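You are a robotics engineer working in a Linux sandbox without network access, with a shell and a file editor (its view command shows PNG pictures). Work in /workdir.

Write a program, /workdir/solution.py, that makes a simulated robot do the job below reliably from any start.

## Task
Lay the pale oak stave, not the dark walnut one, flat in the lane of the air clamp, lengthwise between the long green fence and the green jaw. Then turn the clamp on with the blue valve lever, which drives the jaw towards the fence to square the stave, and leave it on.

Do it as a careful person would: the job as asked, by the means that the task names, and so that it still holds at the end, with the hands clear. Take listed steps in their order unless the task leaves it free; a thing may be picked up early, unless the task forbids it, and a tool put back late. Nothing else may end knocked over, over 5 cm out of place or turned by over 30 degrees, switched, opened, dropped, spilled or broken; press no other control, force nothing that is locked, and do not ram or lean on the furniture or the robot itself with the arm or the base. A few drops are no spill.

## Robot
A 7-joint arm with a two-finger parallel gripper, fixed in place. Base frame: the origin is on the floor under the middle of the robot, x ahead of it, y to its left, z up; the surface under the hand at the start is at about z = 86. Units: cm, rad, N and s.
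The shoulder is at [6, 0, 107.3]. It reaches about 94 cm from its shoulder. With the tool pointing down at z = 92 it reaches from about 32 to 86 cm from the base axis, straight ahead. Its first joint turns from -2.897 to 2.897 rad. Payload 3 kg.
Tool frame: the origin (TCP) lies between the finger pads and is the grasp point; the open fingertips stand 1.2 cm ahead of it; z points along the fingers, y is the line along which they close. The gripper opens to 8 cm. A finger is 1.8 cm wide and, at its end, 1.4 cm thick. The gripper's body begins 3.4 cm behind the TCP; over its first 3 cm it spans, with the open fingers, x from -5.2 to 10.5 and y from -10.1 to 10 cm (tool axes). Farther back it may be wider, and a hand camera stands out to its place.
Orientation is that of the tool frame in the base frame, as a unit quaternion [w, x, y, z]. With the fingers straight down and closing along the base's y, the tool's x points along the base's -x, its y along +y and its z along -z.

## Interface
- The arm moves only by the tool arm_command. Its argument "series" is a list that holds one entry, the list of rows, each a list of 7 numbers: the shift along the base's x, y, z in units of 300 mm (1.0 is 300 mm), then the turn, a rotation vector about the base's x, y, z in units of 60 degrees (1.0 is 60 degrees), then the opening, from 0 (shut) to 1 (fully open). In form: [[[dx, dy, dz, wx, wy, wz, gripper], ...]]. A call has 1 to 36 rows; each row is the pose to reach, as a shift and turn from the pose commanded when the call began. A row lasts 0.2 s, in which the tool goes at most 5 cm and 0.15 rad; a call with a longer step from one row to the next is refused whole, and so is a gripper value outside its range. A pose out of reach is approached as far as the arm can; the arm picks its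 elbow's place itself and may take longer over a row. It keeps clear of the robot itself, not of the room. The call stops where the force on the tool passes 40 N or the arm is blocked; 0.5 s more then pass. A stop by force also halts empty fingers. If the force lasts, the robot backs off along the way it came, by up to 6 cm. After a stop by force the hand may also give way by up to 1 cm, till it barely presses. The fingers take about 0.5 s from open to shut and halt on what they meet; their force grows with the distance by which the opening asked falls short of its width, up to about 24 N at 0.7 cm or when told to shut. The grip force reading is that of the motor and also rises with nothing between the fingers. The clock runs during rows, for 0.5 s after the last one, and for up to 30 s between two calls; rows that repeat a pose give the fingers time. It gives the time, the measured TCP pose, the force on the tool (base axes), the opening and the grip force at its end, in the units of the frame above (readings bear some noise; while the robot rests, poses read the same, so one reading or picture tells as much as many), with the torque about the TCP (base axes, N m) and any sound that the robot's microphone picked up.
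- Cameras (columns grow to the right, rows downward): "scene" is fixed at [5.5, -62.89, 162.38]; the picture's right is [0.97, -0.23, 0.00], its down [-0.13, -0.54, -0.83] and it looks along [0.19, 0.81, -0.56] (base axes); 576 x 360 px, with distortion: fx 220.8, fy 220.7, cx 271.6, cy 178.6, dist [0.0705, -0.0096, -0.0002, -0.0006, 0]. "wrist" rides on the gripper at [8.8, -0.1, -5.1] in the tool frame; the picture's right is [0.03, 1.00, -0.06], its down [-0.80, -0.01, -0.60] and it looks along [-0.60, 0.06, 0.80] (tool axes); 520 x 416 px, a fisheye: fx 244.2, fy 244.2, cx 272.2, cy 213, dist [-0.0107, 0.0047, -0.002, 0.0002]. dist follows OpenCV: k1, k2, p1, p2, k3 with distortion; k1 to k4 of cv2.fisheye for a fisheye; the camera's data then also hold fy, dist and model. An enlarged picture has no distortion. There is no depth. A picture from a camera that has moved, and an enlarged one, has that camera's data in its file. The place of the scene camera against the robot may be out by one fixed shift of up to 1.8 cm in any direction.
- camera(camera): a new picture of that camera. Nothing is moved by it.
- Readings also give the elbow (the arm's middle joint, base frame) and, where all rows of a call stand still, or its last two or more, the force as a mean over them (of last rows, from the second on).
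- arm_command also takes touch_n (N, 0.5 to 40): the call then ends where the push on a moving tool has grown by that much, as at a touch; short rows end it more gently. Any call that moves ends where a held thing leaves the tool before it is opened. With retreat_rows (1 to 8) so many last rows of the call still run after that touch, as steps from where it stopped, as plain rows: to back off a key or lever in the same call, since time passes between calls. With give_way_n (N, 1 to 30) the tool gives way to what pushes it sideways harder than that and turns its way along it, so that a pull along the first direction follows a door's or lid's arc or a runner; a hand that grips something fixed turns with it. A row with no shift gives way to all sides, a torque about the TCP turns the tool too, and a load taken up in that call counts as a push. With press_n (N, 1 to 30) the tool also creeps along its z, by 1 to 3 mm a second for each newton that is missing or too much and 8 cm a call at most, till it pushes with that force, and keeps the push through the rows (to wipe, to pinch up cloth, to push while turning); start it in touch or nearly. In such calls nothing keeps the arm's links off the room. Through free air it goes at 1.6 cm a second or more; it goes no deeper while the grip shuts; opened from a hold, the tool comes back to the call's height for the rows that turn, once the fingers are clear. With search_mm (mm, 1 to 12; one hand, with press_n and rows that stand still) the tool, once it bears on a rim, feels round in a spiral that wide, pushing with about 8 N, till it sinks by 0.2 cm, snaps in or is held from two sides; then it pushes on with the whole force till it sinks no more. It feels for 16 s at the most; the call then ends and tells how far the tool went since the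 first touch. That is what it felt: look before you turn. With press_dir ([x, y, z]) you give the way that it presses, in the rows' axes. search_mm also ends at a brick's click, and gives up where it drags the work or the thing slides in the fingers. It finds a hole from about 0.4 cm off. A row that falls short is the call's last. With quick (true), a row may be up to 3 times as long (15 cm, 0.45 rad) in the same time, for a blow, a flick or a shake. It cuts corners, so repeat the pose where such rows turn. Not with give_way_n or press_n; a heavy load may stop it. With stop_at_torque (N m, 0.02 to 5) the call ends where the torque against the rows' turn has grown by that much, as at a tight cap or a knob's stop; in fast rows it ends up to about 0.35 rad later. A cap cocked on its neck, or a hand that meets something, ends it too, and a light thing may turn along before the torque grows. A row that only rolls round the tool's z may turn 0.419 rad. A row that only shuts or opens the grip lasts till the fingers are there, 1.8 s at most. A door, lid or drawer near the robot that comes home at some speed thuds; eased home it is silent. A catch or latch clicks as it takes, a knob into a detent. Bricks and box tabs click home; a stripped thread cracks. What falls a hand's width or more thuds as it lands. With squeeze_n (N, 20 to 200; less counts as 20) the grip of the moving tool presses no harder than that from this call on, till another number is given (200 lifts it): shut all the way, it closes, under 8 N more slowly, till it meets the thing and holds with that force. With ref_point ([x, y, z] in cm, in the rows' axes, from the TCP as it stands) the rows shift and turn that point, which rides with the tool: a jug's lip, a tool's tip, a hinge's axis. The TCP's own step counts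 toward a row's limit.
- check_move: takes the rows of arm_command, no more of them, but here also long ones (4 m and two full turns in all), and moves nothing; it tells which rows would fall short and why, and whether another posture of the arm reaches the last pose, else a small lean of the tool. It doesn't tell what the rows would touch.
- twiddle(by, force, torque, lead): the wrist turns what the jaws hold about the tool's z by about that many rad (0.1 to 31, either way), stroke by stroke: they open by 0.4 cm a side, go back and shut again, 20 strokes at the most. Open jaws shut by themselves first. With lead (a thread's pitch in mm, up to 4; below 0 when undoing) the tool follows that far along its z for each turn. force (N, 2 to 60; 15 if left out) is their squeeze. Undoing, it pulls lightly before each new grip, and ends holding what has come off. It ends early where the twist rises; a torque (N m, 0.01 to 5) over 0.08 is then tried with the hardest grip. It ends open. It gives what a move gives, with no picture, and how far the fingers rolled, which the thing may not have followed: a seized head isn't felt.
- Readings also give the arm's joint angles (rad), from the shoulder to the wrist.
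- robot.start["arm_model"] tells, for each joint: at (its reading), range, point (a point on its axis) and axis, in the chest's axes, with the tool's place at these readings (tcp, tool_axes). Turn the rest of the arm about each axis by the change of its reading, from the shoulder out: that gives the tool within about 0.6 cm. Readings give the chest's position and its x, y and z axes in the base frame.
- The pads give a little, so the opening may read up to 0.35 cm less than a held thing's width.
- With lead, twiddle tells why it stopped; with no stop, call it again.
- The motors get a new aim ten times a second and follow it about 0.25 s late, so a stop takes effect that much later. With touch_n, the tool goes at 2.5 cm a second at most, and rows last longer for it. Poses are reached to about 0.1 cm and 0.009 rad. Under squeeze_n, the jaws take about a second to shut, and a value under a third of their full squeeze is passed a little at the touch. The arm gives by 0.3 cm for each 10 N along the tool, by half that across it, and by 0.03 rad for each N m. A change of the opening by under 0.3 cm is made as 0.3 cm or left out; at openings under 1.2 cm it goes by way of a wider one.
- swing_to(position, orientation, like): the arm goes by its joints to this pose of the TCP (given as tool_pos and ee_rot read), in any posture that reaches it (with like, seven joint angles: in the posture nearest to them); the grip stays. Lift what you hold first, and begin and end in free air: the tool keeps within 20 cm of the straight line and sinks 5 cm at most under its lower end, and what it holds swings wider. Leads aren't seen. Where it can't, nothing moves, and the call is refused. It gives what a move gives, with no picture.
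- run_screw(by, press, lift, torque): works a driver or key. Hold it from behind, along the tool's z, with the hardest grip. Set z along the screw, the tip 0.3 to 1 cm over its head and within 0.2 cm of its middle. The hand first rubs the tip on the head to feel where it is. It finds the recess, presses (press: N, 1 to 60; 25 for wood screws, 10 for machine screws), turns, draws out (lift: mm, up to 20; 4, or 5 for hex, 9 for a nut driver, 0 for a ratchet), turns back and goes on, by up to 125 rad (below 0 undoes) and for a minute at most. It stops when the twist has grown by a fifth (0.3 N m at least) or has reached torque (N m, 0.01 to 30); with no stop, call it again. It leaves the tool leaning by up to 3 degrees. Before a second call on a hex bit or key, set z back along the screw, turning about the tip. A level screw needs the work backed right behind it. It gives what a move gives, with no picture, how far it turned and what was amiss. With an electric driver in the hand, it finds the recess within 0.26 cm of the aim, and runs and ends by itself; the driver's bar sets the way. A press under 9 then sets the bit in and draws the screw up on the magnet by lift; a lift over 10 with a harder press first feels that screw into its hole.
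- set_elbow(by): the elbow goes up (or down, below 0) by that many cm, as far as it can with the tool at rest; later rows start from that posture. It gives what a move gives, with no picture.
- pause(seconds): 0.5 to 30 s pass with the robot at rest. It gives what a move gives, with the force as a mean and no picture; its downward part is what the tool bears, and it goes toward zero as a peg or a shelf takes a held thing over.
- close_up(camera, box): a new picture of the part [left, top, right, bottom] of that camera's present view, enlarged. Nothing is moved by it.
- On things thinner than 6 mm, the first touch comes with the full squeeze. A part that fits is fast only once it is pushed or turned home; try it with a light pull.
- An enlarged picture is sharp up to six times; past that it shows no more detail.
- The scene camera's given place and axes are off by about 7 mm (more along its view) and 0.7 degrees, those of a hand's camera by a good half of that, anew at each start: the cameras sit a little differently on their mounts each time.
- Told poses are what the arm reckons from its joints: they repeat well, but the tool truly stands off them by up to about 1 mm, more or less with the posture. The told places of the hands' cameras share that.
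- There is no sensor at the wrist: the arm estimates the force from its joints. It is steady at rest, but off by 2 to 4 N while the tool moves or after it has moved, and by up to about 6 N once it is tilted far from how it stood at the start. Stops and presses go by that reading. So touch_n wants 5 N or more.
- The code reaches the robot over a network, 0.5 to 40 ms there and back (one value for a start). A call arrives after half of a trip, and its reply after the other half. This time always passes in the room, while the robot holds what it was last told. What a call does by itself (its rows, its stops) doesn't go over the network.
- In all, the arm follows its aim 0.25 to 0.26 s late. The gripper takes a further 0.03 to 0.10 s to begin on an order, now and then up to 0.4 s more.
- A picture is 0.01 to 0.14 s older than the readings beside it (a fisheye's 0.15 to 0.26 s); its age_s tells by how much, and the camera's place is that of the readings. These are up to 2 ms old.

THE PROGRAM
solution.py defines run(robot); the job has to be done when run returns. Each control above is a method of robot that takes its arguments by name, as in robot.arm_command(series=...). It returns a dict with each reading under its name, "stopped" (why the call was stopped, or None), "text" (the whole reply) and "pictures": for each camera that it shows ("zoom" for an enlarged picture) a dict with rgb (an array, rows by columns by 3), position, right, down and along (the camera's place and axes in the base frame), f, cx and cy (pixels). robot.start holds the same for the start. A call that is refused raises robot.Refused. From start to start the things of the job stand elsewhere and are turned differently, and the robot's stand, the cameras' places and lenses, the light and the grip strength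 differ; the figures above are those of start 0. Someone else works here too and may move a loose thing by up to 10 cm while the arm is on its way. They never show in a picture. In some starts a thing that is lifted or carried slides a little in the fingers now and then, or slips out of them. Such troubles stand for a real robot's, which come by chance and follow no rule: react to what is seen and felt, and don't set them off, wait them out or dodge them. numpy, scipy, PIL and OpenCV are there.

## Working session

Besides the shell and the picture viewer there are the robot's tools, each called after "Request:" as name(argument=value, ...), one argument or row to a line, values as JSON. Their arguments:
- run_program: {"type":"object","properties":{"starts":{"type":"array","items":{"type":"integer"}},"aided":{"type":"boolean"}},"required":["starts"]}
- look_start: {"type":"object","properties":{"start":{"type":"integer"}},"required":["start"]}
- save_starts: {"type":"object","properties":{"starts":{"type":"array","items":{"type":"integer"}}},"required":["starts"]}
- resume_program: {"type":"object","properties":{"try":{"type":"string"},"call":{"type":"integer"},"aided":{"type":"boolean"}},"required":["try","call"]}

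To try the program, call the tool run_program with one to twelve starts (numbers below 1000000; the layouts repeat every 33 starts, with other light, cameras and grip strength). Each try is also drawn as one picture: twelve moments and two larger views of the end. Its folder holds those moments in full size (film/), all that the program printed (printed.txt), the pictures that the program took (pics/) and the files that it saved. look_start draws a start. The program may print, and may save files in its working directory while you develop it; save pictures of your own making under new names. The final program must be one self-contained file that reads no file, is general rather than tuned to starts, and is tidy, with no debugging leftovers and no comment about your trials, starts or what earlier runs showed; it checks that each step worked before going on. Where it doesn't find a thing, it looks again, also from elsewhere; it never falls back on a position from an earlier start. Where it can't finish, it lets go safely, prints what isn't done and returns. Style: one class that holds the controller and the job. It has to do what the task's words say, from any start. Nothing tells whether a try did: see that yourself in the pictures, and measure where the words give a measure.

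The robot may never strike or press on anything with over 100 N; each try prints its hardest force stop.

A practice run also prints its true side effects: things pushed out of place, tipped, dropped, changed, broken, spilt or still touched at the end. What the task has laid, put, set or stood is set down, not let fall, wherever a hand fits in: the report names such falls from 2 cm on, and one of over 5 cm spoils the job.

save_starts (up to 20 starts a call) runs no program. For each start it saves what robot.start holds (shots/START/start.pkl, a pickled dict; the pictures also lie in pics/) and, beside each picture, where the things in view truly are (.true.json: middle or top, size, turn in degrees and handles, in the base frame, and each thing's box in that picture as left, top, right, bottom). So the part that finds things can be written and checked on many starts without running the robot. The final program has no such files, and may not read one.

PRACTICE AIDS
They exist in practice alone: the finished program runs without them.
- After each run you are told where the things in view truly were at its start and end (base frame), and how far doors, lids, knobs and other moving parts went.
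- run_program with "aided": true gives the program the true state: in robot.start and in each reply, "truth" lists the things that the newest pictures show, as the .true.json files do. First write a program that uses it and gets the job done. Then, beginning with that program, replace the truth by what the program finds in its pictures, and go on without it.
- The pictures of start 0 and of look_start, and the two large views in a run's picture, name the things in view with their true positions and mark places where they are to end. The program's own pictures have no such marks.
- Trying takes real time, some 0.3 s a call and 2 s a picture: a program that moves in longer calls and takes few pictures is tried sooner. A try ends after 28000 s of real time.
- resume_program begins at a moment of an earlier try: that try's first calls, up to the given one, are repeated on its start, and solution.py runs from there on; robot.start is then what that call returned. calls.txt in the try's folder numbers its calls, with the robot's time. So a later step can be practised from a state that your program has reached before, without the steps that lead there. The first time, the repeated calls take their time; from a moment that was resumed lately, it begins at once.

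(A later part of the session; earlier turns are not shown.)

View /workdir/pics/m_wrist0.png

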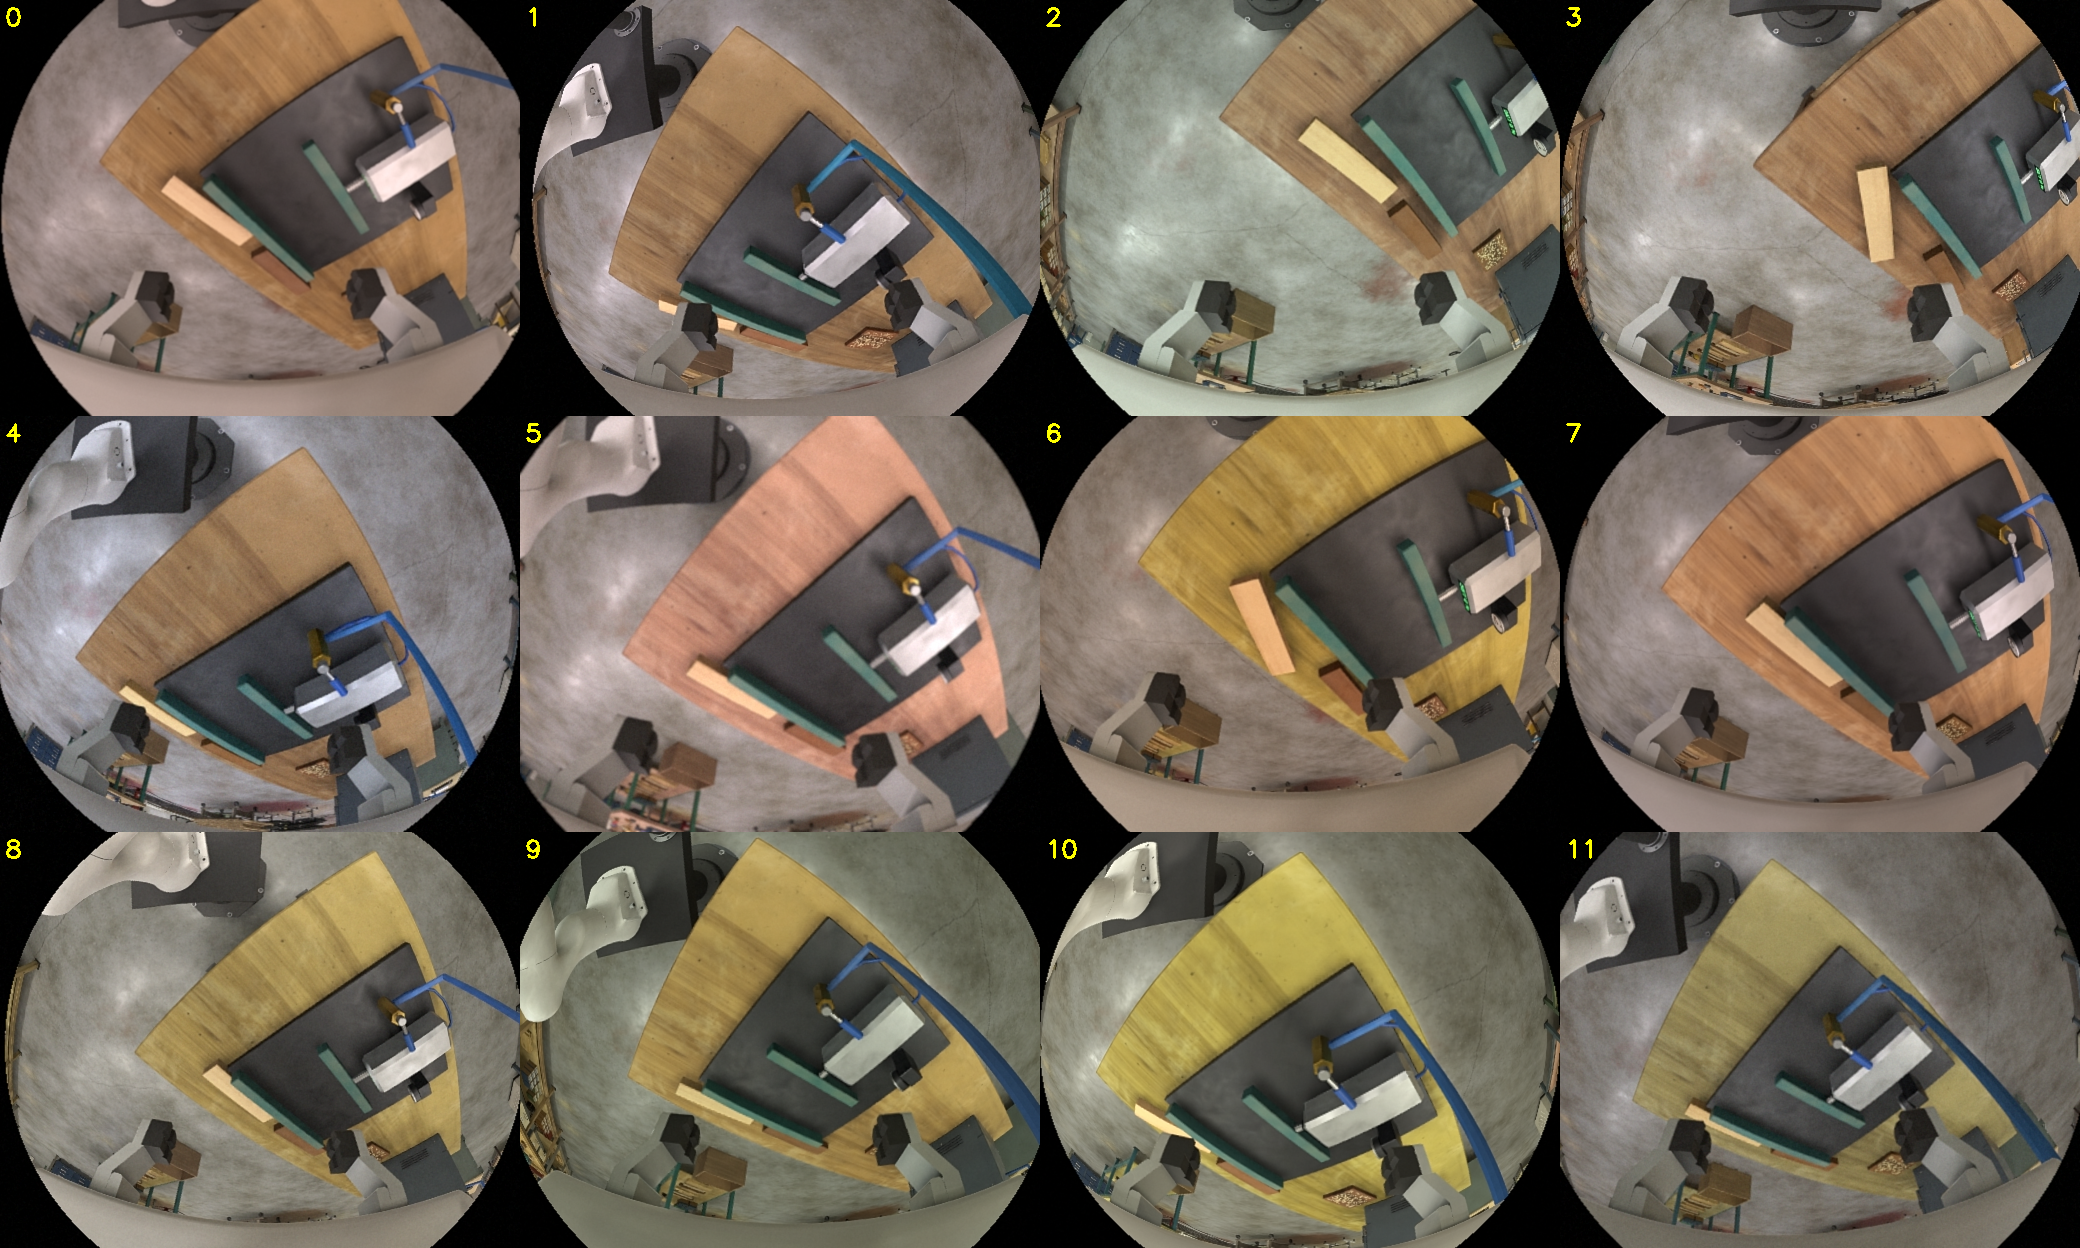

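View /workdir/pics/m_scene0.png

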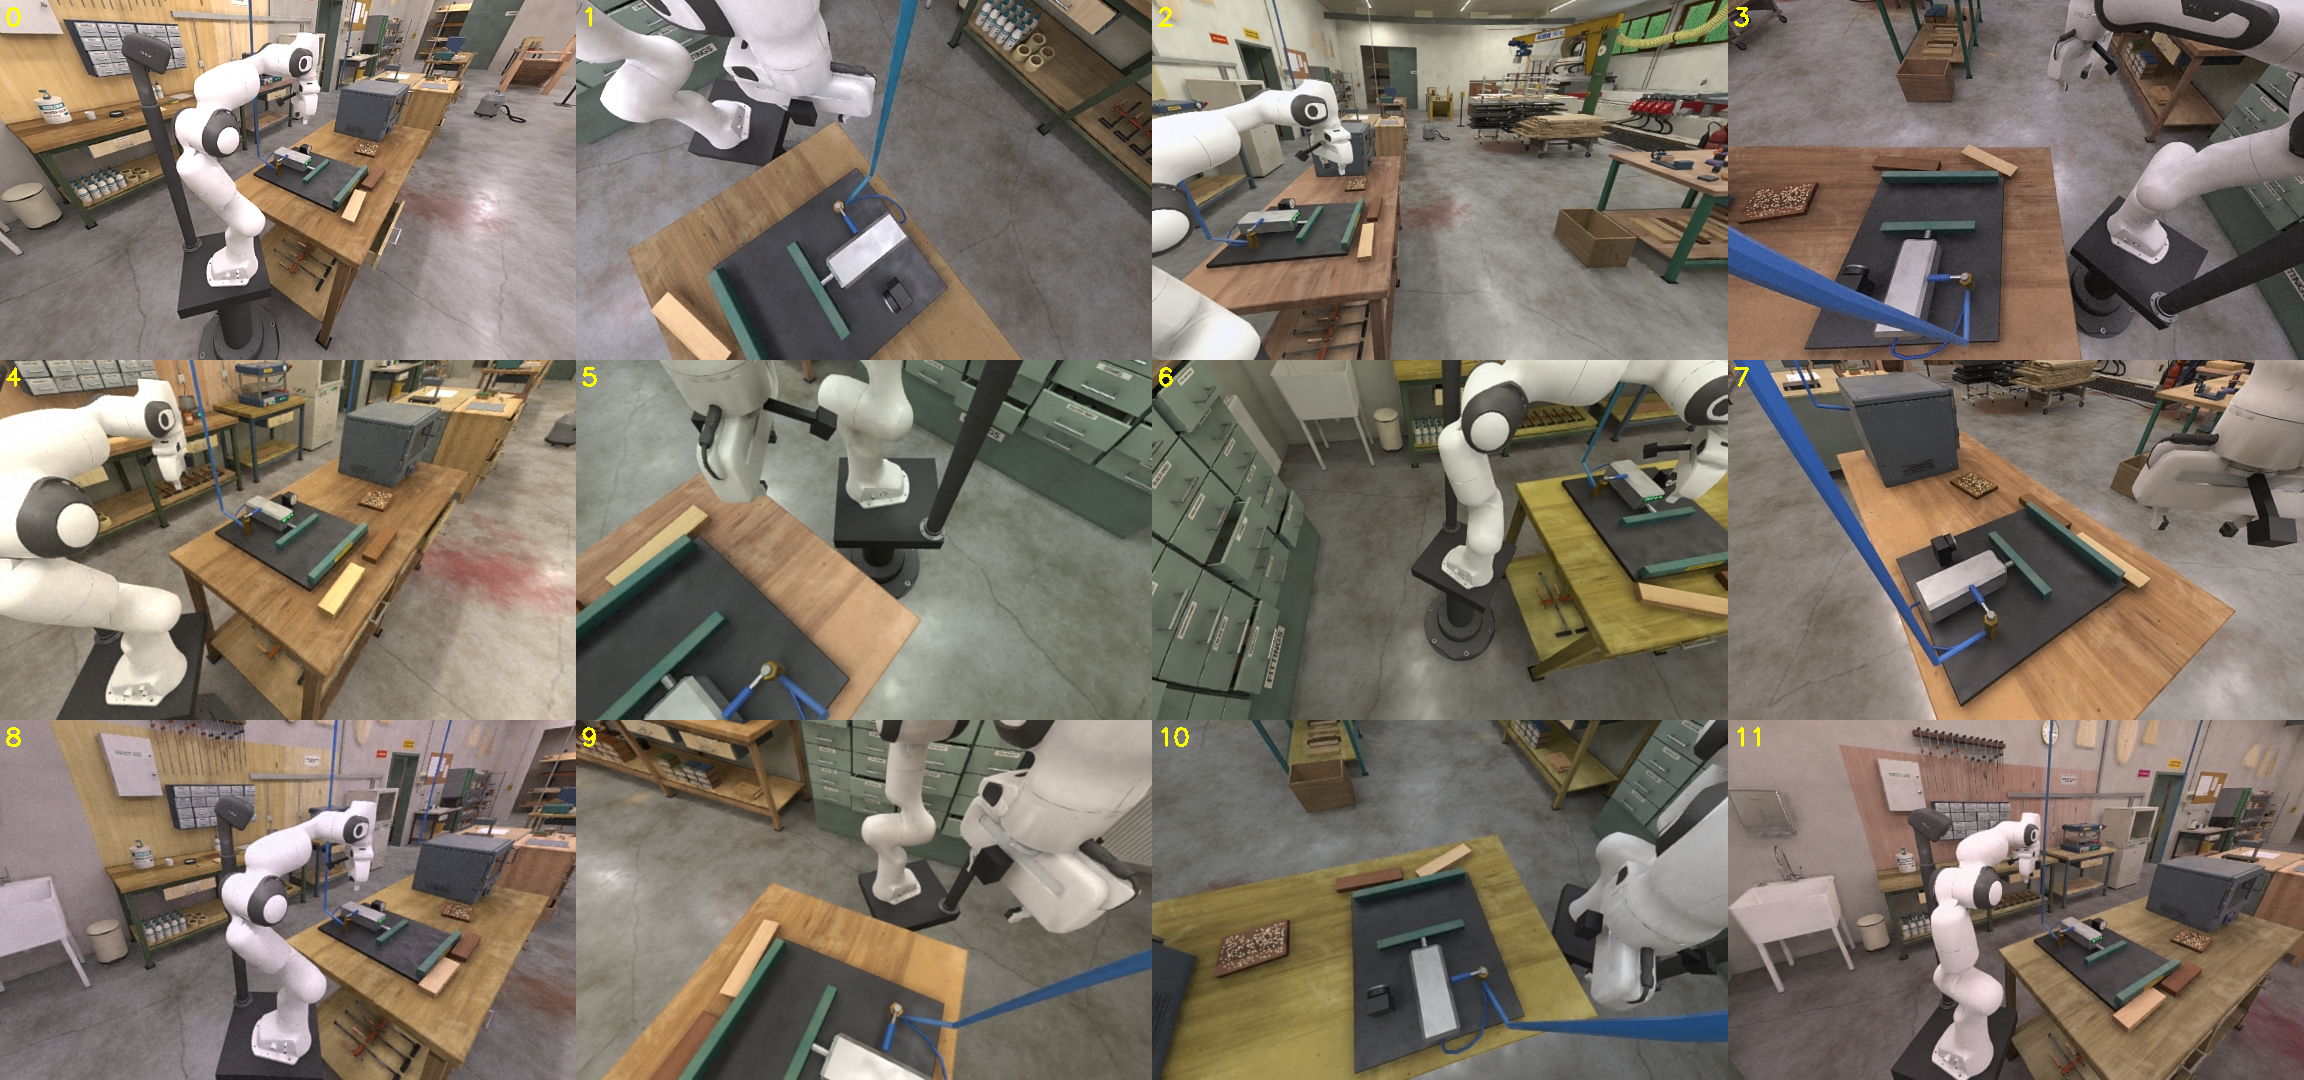

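View /workdir/pics/m_wrist1.png

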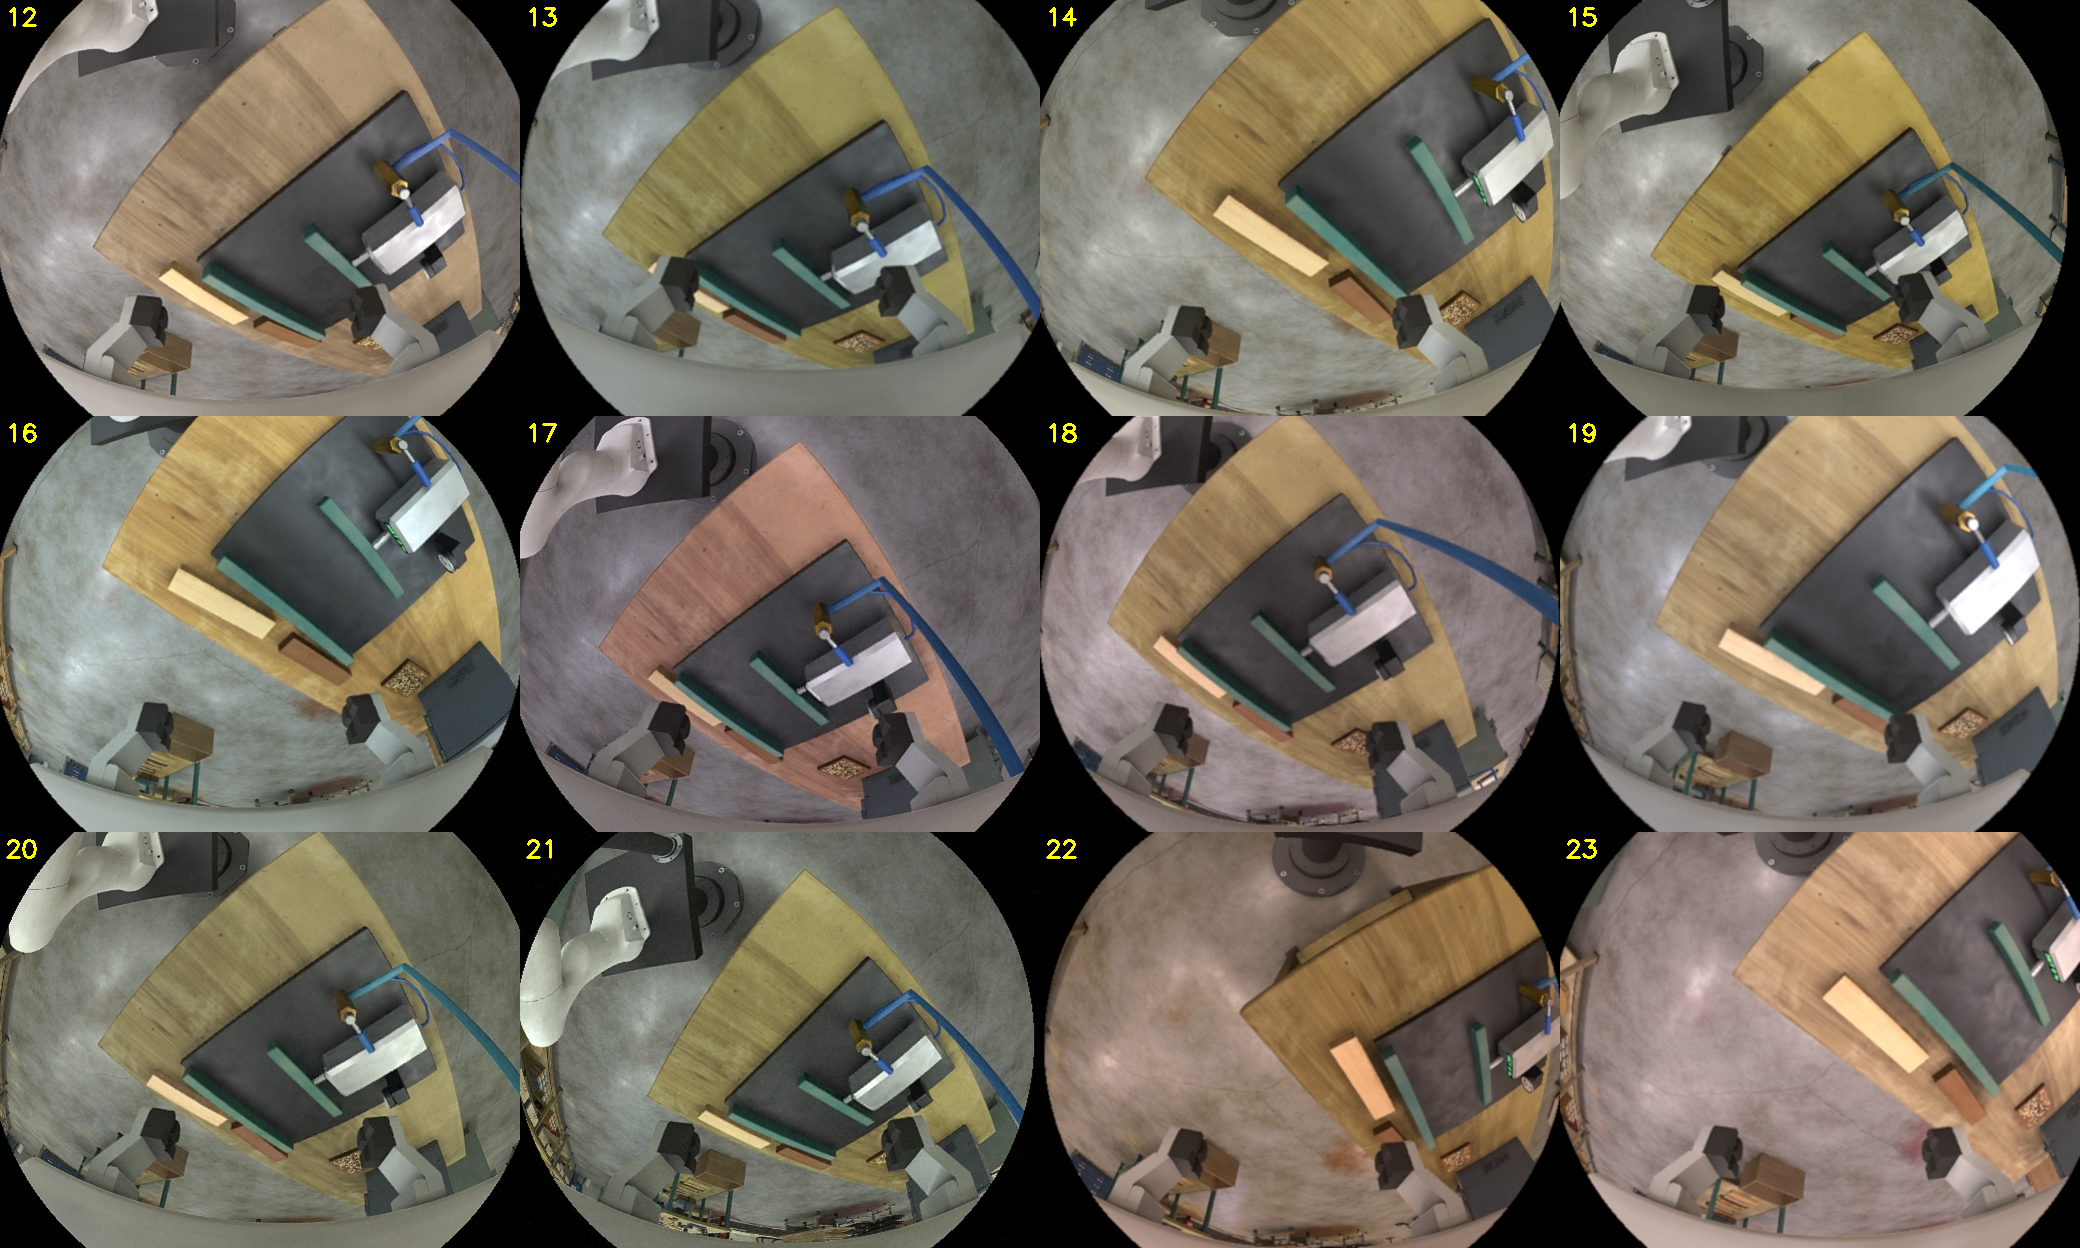

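View /workdir/pics/m_wrist2.png

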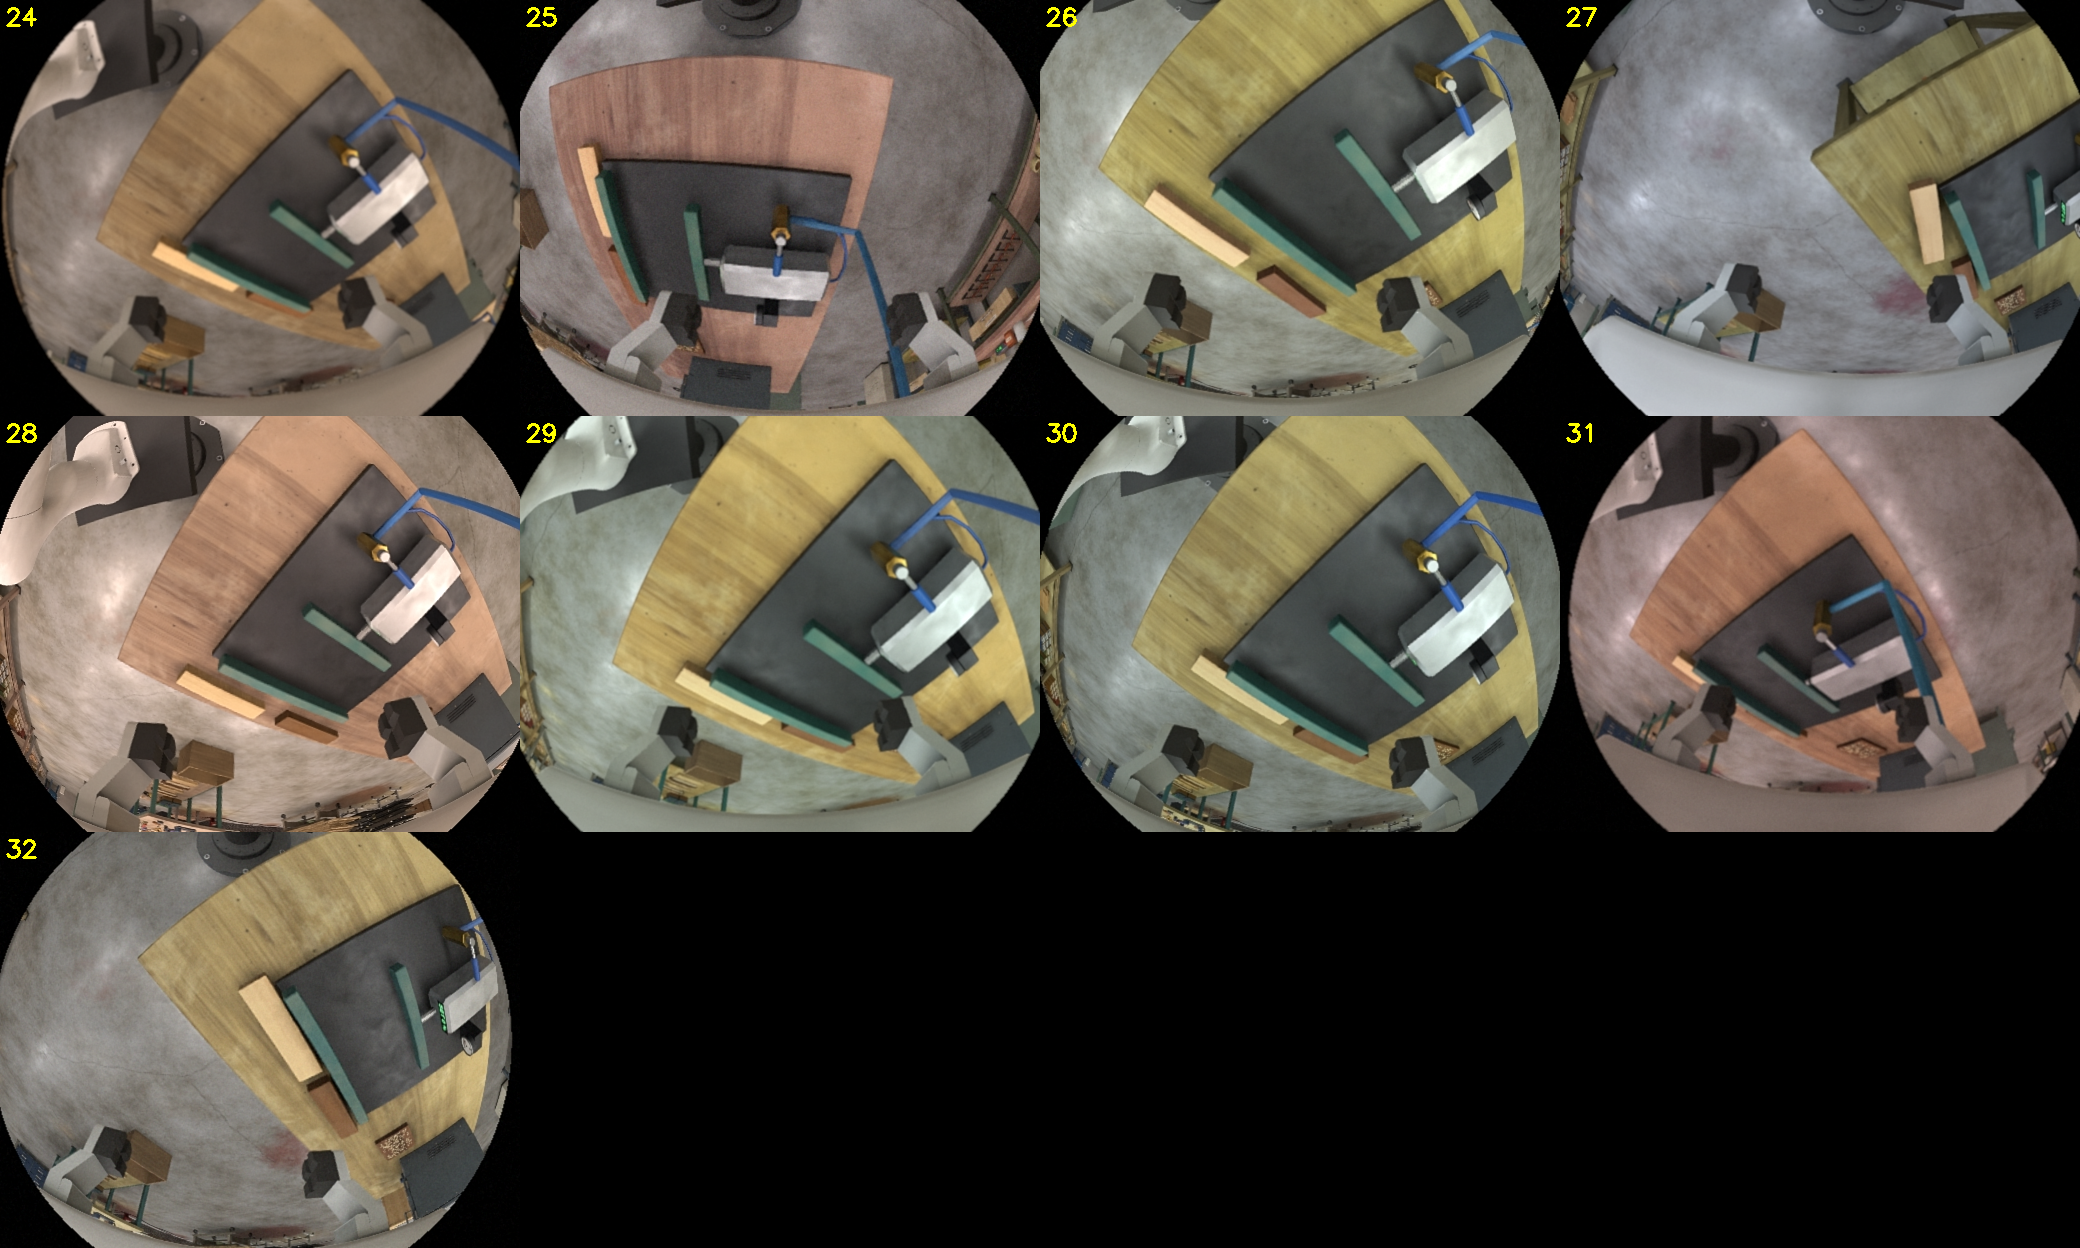

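```bash
cd /workdir; mkdir -p dev; cat > dev/common.py <<'E'
import pickle,json,numpy as np,cv2
def load(s):
    d=pickle.load(open(f'/workdir/shots/{s}/start.pkl','rb'))
    th={}
    for c in ['scene','wrist']:
        for t in json.load(open(f'/workdir/shots/{s}/pics/000_{c}.true.json'))['things']: th[t['name']]=t
    return d,th
def frame(th):
    o=np.array(th['air clamp bed']['top']); p=np.array(th['air clamp valve']['pivot'])
    d=p-o; a=np.arctan2(d[1],d[0])-np.arctan2(29.5,-15)
    a=(a+np.pi)%(2*np.pi)-np.pi
    return o,a
def Rz(a): return np.array([[np.cos(a),-np.sin(a),0],[np.sin(a),np.cos(a),0],[0,0,1]])
def project(pic,P):
    P=np.asarray(P,float); q=P-np.asarray(pic['position'])
    x=q@np.asarray(pic['right']);y=q@np.asarray(pic['down']);z=q@np.asarray(pic['along'])
    k=pic.get('dist'); fy=pic.get('fy',pic['f'])
    if pic.get('model')=='fisheye':
        r=np.hypot(x,y)+1e-9; t=np.arctan2(r,z); t2=t*t
        s=t*(1+t2*(k[0]+t2*(k[1]+t2*(k[2]+t2*k[3]))))/r
        a,b=x*s,y*s
    else:
        z=np.maximum(z,1e-3);a,b=x/z,y/z
        if k is not None:
            r2=np.minimum(a*a+b*b,4); s=1+r2*(k[0]+r2*(k[1]+r2*k[4]))
            a,b=a*s+2*k[2]*a*b+k[3]*(r2+2*a*a),b*s+k[2]*(r2+2*b*b)+2*k[3]*a*b
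    return np.stack([pic['cx']+pic['f']*a,pic['cy']+fy*b],-1)
def ortho(pic,o,a,z,u0,u1,v0,v1,res):
    U,V=np.meshgrid(np.arange(u0,u1,res),np.arange(v1,v0,-res))
    P=np.stack([U,V,U*0+z],-1)@Rz(a).T+o
    m=project(pic,P).astype(np.float32)
    return cv2.remap(pic['rgb'],m[...,0],m[...,1],cv2.INTER_CUBIC)
def loadpic(p):
    d=json.load(open(p[:-4]+'.json')); d={k:(np.array(v) if isinstance(v,list) else v) for k,v in d.items()}
    d['rgb']=cv2.imread(p)[...,::-1].copy(); return d
E
cd dev; python3 -c "
from common import *
np.set_printoptions(precision=2,suppress=True)
for s in range(33):
    d,th=load(s); o,a=frame(th); R=Rz(a)
    st=th['oak stave']; c=R.T@(np.array(st['centre'])-o)
    y=(st['yaw']-np.degrees(a)+90)%180-90
    R0=Rz(np.radians(th['air clamp bed']['yaw']))
    print(s,round(np.degrees(a),1),th['air clamp bed']['yaw'],'stave',c,round(y),'piv',R0.T@(np.array(th['air clamp valve']['pivot'])-o),'h',R.T@(np.array(th['air clamp valve']['handles'][0])-o),'base',R.T@(np.array([6,0,107.3])-o),'tool',R.T@(np.array(d['tool_pos'])-o), 'rbed',round(np.hypot(o[0]-6,o[1]),1), R.T@(np.array(th['air clamp jaw']['centre'])-o) if 'air clamp jaw' in th else '')
for s in range(0,33,4):
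    d,th=load(s); p=d['pictures']['wrist']; print(p['position']-d['tool_pos'],p['along'],p['right'],p['f'],p['cx'],p['cy'],p['rgb'].shape)
"
```

```text
0 38.8 39.0 stave [-14.59 -18.3   -0.5 ] 6 piv [-14.91  29.57   9.  ] h [-8.33 29.54  9.  ] base [-68.29   9.87  19.3 ] tool [-28.85   8.89  43.94] rbed 69.0 
1 45.8 46.0 stave [-12.2 -23.6  -0.5] 17 piv [-14.83  29.47   9.  ] h [-8.3  29.46  9.  ] base [-72.66   8.4   20.  ] tool [-26.34  36.84  38.22] rbed 73.1 
2 44.4 44.0 stave [-15.77 -19.68  -0.5 ] 5 piv [-15.22  29.44   9.  ] h [-8.37 29.47  9.  ] base [-71.68   4.12  18.7 ] tool [-33.05 -15.25  44.89] rbed 71.8 
3 45.7 46.0 stave [-17.22 -21.44  -0.5 ] -33 piv [-14.83  29.61   9.  ] h [-8.29 29.51  9.  ] base [-72.93   4.51  20.3 ] tool [-44.4  -11.24  41.46] rbed 73.1 
4 43.5 43.0 stave [-15.7  -21.08  -0.5 ] 4 piv [-15.25  29.4    9.  ] h [-8.29 29.49  9.  ] base [-71.33  11.53  18.4 ] tool [-38.05  33.28  34.95] rbed 72.3 
5 50.5 50.0 stave [-16.02 -16.72  -0.5 ] 5 piv [-15.25  29.37   9.  ] h [-8.33 29.43  9.  ] base [-72.88   5.22  20.1 ] tool [-37.66  16.95  40.94] rbed 73.1 
6 41.3 41.0 stave [-14.25 -21.69  -0.5 ] -23 piv [-15.18  29.49   9.  ] h [-8.3  29.51  9.  ] base [-74.25   8.49  19.9 ] tool [-31.13  -2.71  34.52] rbed 74.7 
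7 42.9 43.0 stave [-13.64 -16.13  -0.5 ] 2 piv [-14.97  29.55   9.  ] h [-8.36 29.48  9.  ] base [-74.83   6.9   18.6 ] tool [-31.35   3.49  35.68] rbed 75.1 
8 43.4 43.0 stave [-14.13 -15.81  -0.6 ] 0 piv [-15.17  29.33   8.9 ] h [-8.32 29.48  8.9 ] base [-72.75  11.13  18.9 ] tool [-39.71  13.16  40.66] rbed 73.6 
9 50.5 51.0 stave [-14.93 -17.89  -0.5 ] 7 piv [-14.73  29.63   9.  ] h [-8.39 29.5   9.  ] base [-69.04  11.88  20.  ] tool [-28.18  35.57  44.67] rbed 70.1 
10 39.3 39.0 stave [-15.66 -20.52  -0.5 ] 22 piv [-15.18  29.4    9.  ] h [-8.39 29.51  9.  ] base [-70.23  13.23  19.1 ] tool [-30.31  36.23  36.24] rbed 71.5 
11 49.8 50.0 stave [-15.03 -15.99  -0.5 ] 2 piv [-14.88  29.55   9.  ] h [-8.4  29.44  9.  ] base [-74.67   9.92  19.9 ] tool [-31.78  37.31  41.66] rbed 75.3 
12 42.5 43.0 stave [-14.31 -21.07  -0.5 ] -4 piv [-14.76  29.63   9.  ] h [-8.35 29.51  9.  ] base [-73.58  12.4   18.5 ] tool [-39.32  19.01  36.13] rbed 74.6 
13 41.6 42.0 stave [-15.1  -22.43  -0.6 ] 3 piv [-14.79  29.6    9.  ] h [-8.34 29.47  9.  ] base [-74.5   12.79  19.3 ] tool [-36.17  30.91  34.38] rbed 75.6 
14 39.5 40.0 stave [-16.11 -21.58  -0.5 ] 4 piv [-14.73  29.59   9.  ] h [-8.37 29.46  9.  ] base [-74.45   9.68  19.  ] tool [-31.14  -0.61  36.69] rbed 75.1 
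15 41.6 42.0 stave [-14.12 -17.41  -0.5 ] 0 piv [-14.79  29.6    9.  ] h [-8.34 29.47  9.  ] base [-73.52   4.7   18.7 ] tool [-40.49  25.96  37.54] rbed 73.7 
16 48.0 48.0 stave [-14.51 -20.2   -0.5 ] 6 piv [-15.02  29.54   9.  ] h [-8.29 29.54  9.  ] base [-68.79   6.16  19.5 ] tool [-22.7   -1.15  43.78] rbed 69.1 
17 40.8 41.0 stave [-14.13 -18.19  -0.5 ] 2 piv [-14.89  29.51   9.  ] h [-8.32 29.52  9.  ] base [-72.13  13.03  20.3 ] tool [-32.46  35.36  43.07] rbed 73.3 
18 45.4 46.0 stave [-14.35 -17.36  -0.5 ] 2 piv [-14.69  29.61   9.  ] h [-8.4  29.48  9.  ] base [-72.4   10.38  20.3 ] tool [-23.33  28.9   44.54] rbed 73.1 
19 50.9 51.0 stave [-15.94 -17.49  -0.5 ] 6 piv [-14.95  29.58   9.  ] h [-8.34 29.57  9.  ] base [-74.92   5.55  19.8 ] tool [-29.4   10.76  37.26] rbed 75.1 
20 40.7 41.0 stave [-13.26 -22.49  -0.5 ] 9 piv [-14.83  29.58   9.  ] h [-8.4 29.5  9. ] base [-71.12  11.14  18.6 ] tool [-34.71  28.39  43.68] rbed 72.0 
21 49.4 49.0 stave [-14.3  -21.59  -0.6 ] -2 piv [-15.24  29.42   9.  ] h [-8.28 29.51  9.  ] base [-75.34   8.04  19.3 ] tool [-39.05  34.27  40.84] rbed 75.8 
22 38.7 39.0 stave [-15.47 -18.49  -0.5 ] -3 piv [-14.83  29.51   9.  ] h [-8.29 29.46  9.  ] base [-75.03  12.75  20.  ] tool [-44.77 -16.45  35.82] rbed 76.1 
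23 48.4 48.0 stave [-15.24 -20.49  -0.5 ] -1 piv [-15.24  29.48   9.  ] h [-8.45 29.54  9.  ] base [-70.6    5.24  19.8 ] tool [-32.86 -15.05  40.68] rbed 70.8 
24 44.2 44.0 stave [-15.67 -16.99  -0.5 ] 4 piv [-15.08  29.44   9.  ] h [-8.27 29.51  9.  ] base [-75.01   3.45  20.2 ] tool [-33.47  22.42  39.96] rbed 75.1 
25 -5.7 -6.0 stave [-14.99 -15.88  -0.5 ] 2 piv [-15.16  29.48   9.  ] h [-8.39 29.51  9.  ] base [-71.28   8.23  20.1 ] tool [-36.98  28.69  40.1 ] rbed 71.8 
26 43.6 44.0 stave [-17.3  -24.82  -0.5 ] 2 piv [-14.8   29.59   9.  ] h [-8.35 29.51  9.  ] base [-74.87   7.26  19.2 ] tool [-27.21   9.82  36.98] rbed 75.2 [ 0.02 11.03  1.9 ]
27 38.8 39.0 stave [-14.85 -19.11  -0.5 ] -16 piv [-14.91  29.57   9.  ] h [-8.39 29.46  9.  ] base [-74.45   5.72  20.2 ] tool [-52.   -17.54  38.86] rbed 74.7 
28 48.9 49.0 stave [-14.36 -23.55  -0.5 ] -3 piv [-14.95  29.54   9.  ] h [-8.34 29.48  9.  ] base [-70.72   7.43  19.1 ] tool [-35.12  20.91  43.3 ] rbed 71.1 
29 47.6 48.0 stave [-15.1  -17.57  -0.5 ] -1 piv [-14.81  29.59   9.  ] h [-8.35 29.48  9.  ] base [-72.17   9.96  18.9 ] tool [-29.51  21.8   34.4 ] rbed 72.9 
30 47.1 47.0 stave [-15.33 -16.55  -0.5 ] 2 piv [-15.1   29.54   9.  ] h [-8.31 29.53  9.  ] base [-71.57  10.65  19.  ] tool [-27.04  18.51  36.38] rbed 72.4 [-0.01 11.04  1.8 ]
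31 39.1 39.0 stave [-14.32 -16.97  -0.5 ] 5 piv [-15.04  29.42   9.  ] h [-8.37 29.49  9.  ] base [-72.13   8.78  20.  ] tool [-28.83  41.47  35.72] rbed 72.7 
32 40.5 41.0 stave [-13.95 -16.49  -0.5 ] -3 piv [-14.76  29.66   9.  ] h [-8.42 29.55  9.  ] base [-70.71   8.06  20.  ] tool [-31.88 -14.26  40.48] rbed 71.2 
[-8.91 -0.11  5.17] [ 0.6   0.07 -0.79] [-0.04  1.    0.05] 244.2 272.2 213.0 (416, 520, 3)
[-9.57  0.18  5.18] [ 0.54  0.01 -0.84] [-0.09  0.99 -0.04] 254.7 254.3 196.3 (416, 520, 3)
[-9.52 -0.3   5.27] [ 0.55  0.03 -0.84] [-0.07  1.   -0.01] 227.7 264.5 214.2 (416, 520, 3)
[-9.19 -0.07  5.12] [ 0.54  0.04 -0.84] [0.   1.   0.05] 274.0 266.1 203.3 (416, 520, 3)
[-8.51  0.19  4.87] [ 0.59  0.02 -0.81] [0.01 1.   0.04] 246.9 257.0 210.0 (416, 520, 3)
[-9.06  0.05  4.95] [ 0.56 -0.04 -0.82] [-0.01  1.   -0.05] 266.5 263.0 202.0 (416, 520, 3)
[-9.04  0.6   4.68] [ 0.58  0.03 -0.81] [0.06 0.99 0.08] 250.6 262.3 207.3 (416, 520, 3)
[-8.49 -0.15  4.78] [ 0.55  0.   -0.84] [0.08 0.99 0.06] 265.3 267.0 201.1 (416, 520, 3)
[-8.71  0.55  5.06] [ 0.51  0.05 -0.86] [-0.11  0.99 -0.01] 250.9 251.1 207.5 (416, 520, 3)
```

```bash
cd /workdir; cat > dev/base.py <<'E'
import numpy as np, pickle
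from scipy.spatial.transform import Rotation as Rot
def Rz(a): return Rot.from_rotvec([0,0,a]).as_matrix()
def Ry(a): return Rot.from_rotvec([0,a,0]).as_matrix()
DOWN=np.diag([-1.,1,-1])
class X:
    def __init__(s,robot):
        s.r=robot; s.last=robot.start; s.sync(); s.g=1.0
        th={t['name']:t for t in robot.start['truth']} if isinstance(robot.start['truth'],list) else {t['name']:t for t in robot.start['truth']['things']}
        s.th=th
        s.o=np.array(th['air clamp bed']['top']); d=np.array(th['air clamp valve']['pivot'])-s.o
        s.a=np.arctan2(d[1],d[0])-np.arctan2(29.5,-15)
    def W(s,u,v,z): return s.o+Rz(s.a)@np.array([u,v,z])
    def L(s,p): return Rz(s.a).T@(np.array(p)-s.o)
    def ori(s,yaw=0,pitch=0): return Rz(s.a+yaw)@Ry(pitch)@DOWN
    def sync(s):
        s.p=np.array(s.last['tool_pos']); q=s.last['ee_rot']; s.R=Rot.from_quat([*q[1:],q[0]]).as_matrix()
    def go(s,p,R=None,g=None,step=4,hold=0,**k):
        R=s.R if R is None else R; g=s.g if g is None else g
        d=np.array(p)-s.p; w=Rot.from_matrix(R@s.R.T).as_rotvec()
        n=max(1,int(np.ceil(max(np.linalg.norm(d)/step,np.linalg.norm(w)/0.13))))
        rows=[[*(d*(i+1)/n/30),*(w*(i+1)/n/(np.pi/3)),g] for i in range(n)]
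        rows+= [rows[-1]]*hold
        s.last=s.r.arm_command(series=[[[float(x) for x in r] for r in rows]],**k)
        s.p=np.array(p,float); s.R=R; s.g=g
        l=s.last
        print('go',s.L(p).round(2),'->',s.L(l['tool_pos']).round(2),'F',(Rz(s.a).T@np.array(l['force'])).round(1),'T',(Rz(s.a).T@np.array(l['torque'])).round(2),'gap',l['finger_gap'],l['finger_force'],'stop',l['stopped'],'q',l['joint angles'],'t',l['t'])
        if l['stopped']: s.sync()
        return l
E
cat dev/base.py > solution.py; cat >> solution.py <<'E'
def run(robot):
    x=X(robot)
    print(robot.start['truth'])
    l=x.go(x.W(-25,0,35),x.ori(0,0.3),hold=1)
    print(l.keys(), l['text'], l['pictures'].keys())
    r=robot.camera(camera='wrist'); print(r.keys(), r['text'])
    x.go(x.W(-15,-15,22),x.ori(0,0.3),hold=1)
    robot.camera(camera='wrist')
    r=robot.close_up(camera='wrist',box=[130,50,390,258]); print(r['text'], {k:(v if k!='rgb' else v.shape) for k,v in r['pictures']['zoom'].items()})
    x.go(x.W(-15,-16,10),x.ori(0,0),hold=1)
    robot.camera(camera='wrist'); robot.camera(camera='scene')
    x.go(x.W(-25,0,14),x.ori(0,0),hold=1)
    robot.camera(camera='wrist')
    x.go(x.W(-2,0,14),x.ori(0,0),hold=1)
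    robot.camera(camera='wrist')
    r=robot.camera(camera='scene')
    p=r['pictures']['scene']; q=x.p+[0,0,5]-p['position']; c=np.array([p['cx']+p['f']*(q@p['right'])/(q@p['along']),p['cy']+p['f']*(q@p['down'])/(q@p['along'])])
    try: robot.close_up(camera='scene',box=[int(max(0,c[0]-80)),int(max(0,c[1]-50)),int(min(576,c[0]+80)),int(min(360,c[1]+50))])
    except Exception as e: print(e)
    x.go(x.W(-15,10,22),x.ori(0,0))
    x.go(x.W(-15,27,22),x.ori(0,0),hold=1)
    robot.camera(camera='wrist');robot.camera(camera='scene')
    x.go(x.W(-9,29.5,15),x.ori(0,0),hold=1)
    robot.camera(camera='wrist');robot.camera(camera='scene')
    x.go(x.W(-15,20,30),x.ori(0,0))
    x.go(x.W(-30,0,52),x.ori(0,0),hold=1)
    r=robot.camera(camera='scene')
    x.go(x.W(-30,0,45),x.ori(1.4,0),hold=1)
    r=robot.camera(camera='scene')
E
```

```text
(no output)
```

Request:
run_program(
  starts=[7],
  aided=true,
)

```text
start 7: the program ran to its end; ended at 22 s after 26 calls; force stops 0; side effects: none; picture: runs/004_start7/film.png
truly, at the start (base frame, cm): oak stave middle [66.5, 24.8, 88.2], turned 45.0 degrees; air clamp bed top [65.5, 45.9, 88.7], turned 43.0 degrees; air clamp valve middle [37.7, 60.3, 97.7], turned to 0.0 degrees (shut 0.0, open 90.0)
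truly, at the end (base frame, cm): oak stave middle [66.5, 24.8, 88.2], turned 45.0 degrees; air clamp bed top [65.5, 45.9, 88.7], turned 43.0 degrees; air clamp valve middle [37.7, 60.3, 97.7], turned to 0.0 degrees (shut 0.0, open 90.0)
truly, parts that move: air clamp valve turns from 0 (shut) to 90 (open) degrees: 0 at the start, 0 to 0 on the way, 0 at the end; air clamp jaw slides from 0 (shut) to 110 (open) mm: 0 at the start, 0 to 0 on the way, 0 at the end
os: [47.24, 28.86, 123.67]
ee_rot: [-0.139, -0.363, 0.92, -0.054]
force: [-1.5, -0.2, -0.5]
torque: [0.07, -0.27, -0.12]
finger_gap: 8.01
finger_force: 0.1
joint angles: [0.639, 0.037, -0.012, 1.555, -0.035, 1.847, -0.129]
elbow: [13.61, 5.5, 138.58]
joints allow a turn about the tool's z of: [2.094, -3.491]
chest position: [0.0, 0.0, 107.3]
chest axes: [[1.0, 0.0, 0.0], [0.0, 1.0, 0.0], [0.0, 0.0, 1.0]] dict_keys([])
dict_keys(['stopped', 'text', 'taken', 'truth', 'pictures']) taken
go [-15. -15.  22.] -> [-15.04 -15.07  21.99] F [-0.8  0.5 -0.5] T [-0.08 -0.14  0.04] gap 8.01 0.0 stop None q [0.489, 0.476, -0.082, 1.276, -0.059, 1.676, -0.337] t 4.2
1.45 times; it has an f, cx and cy of its own {'position': array([ 59.56,  19.88, 117.97]), 'right': array([-0.7305,  0.6827,  0.0181]), 'down': array([0.6538, 0.6913, 0.3075]), 'along': array([ 0.1974,  0.2364, -0.9514]), 'f': 366.6, 'cx': 268.3, 'cy': 376.1, 'age_s': 0.216, 'rgb': (520, 520, 3)}
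go [-15. -16.  10.] -> [-15.03 -16.05  10.04] F [-0.   1.1 -0.2] T [-0.16 -0.01  0.2 ] gap 8.01 0.1 stop None q [0.436, 0.36, -0.059, 1.801, 0.026, 0.986, -0.379] t 5.8
go [-25.  -0.  14.] -> [-2.505e+01 -1.000e-02  1.398e+01] F [-0.8  1.8 -0.8] T [-0.21 -0.08  0.12] gap 8.01 0.1 stop None q [0.56, -0.082, 0.049, 2.286, 0.005, 0.937, -0.141] t 7.6
go [-2.  0. 14.] -> [-2.    0.02 13.96] F [-1.1  1.9 -1.4] T [-0.26 -0.04 -0.05] gap 8.01 0.1 stop None q [0.641, 0.634, 0.019, 1.264, -0.012, 1.246, -0.089] t 9.6
go [-15.  10.  22.] -> [-15.02  10.    22.02] F [ 0.4  0.1 -0.1] T [-0.14 -0.13  0.12] gap 8.01 0.0 stop None q [0.721, 0.131, 0.084, 1.81, -0.012, 1.201, 0.059] t 11.4
go [-15.  27.  22.] -> [-15.03  27.04  21.97] F [-0.6  1.   1. ] T [-0.07 -0.13  0.01] gap 8.01 0.0 stop None q [0.885, 0.237, 0.211, 1.67, -0.052, 1.239, 0.358] t 13.1
go [-9.  29.5 15. ] -> [-9.04 29.55 14.93] F [-1.3  1.4  0. ] T [-0.05 -0.09  0.14] gap 8.01 0.0 stop None q [0.918, 0.499, 0.204, 1.468, -0.105, 1.187, 0.389] t 14.5
go [-15.  20.  30.] -> [-15.1   19.99  29.97] F [-0.7  2.9 -0.1] T [-0.23  0.02  0.13] gap 8.01 0.1 stop None q [0.791, 0.161, 0.192, 1.569, -0.03, 1.414, 0.234] t 16.1
go [-30.   0.  52.] -> [-3.008e+01  2.000e-02  5.200e+01] F [-1.2  1.9  0.4] T [-0.43 -0.04  0.04] gap 8.01 0.1 stop None q [0.585, -0.141, 0.01, 1.34, 0.002, 1.943, -0.154] t 18.6
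go [-30.   0.  45.] -> [-30.     0.08  44.98] F [ 0.8  2.2 -1.2] T [-0.15  0.02  0.25] gap 8.01 0.0 stop None q [0.766, -0.257, -0.134, 1.66, -0.037, 1.738, -1.522] t 21.6
```

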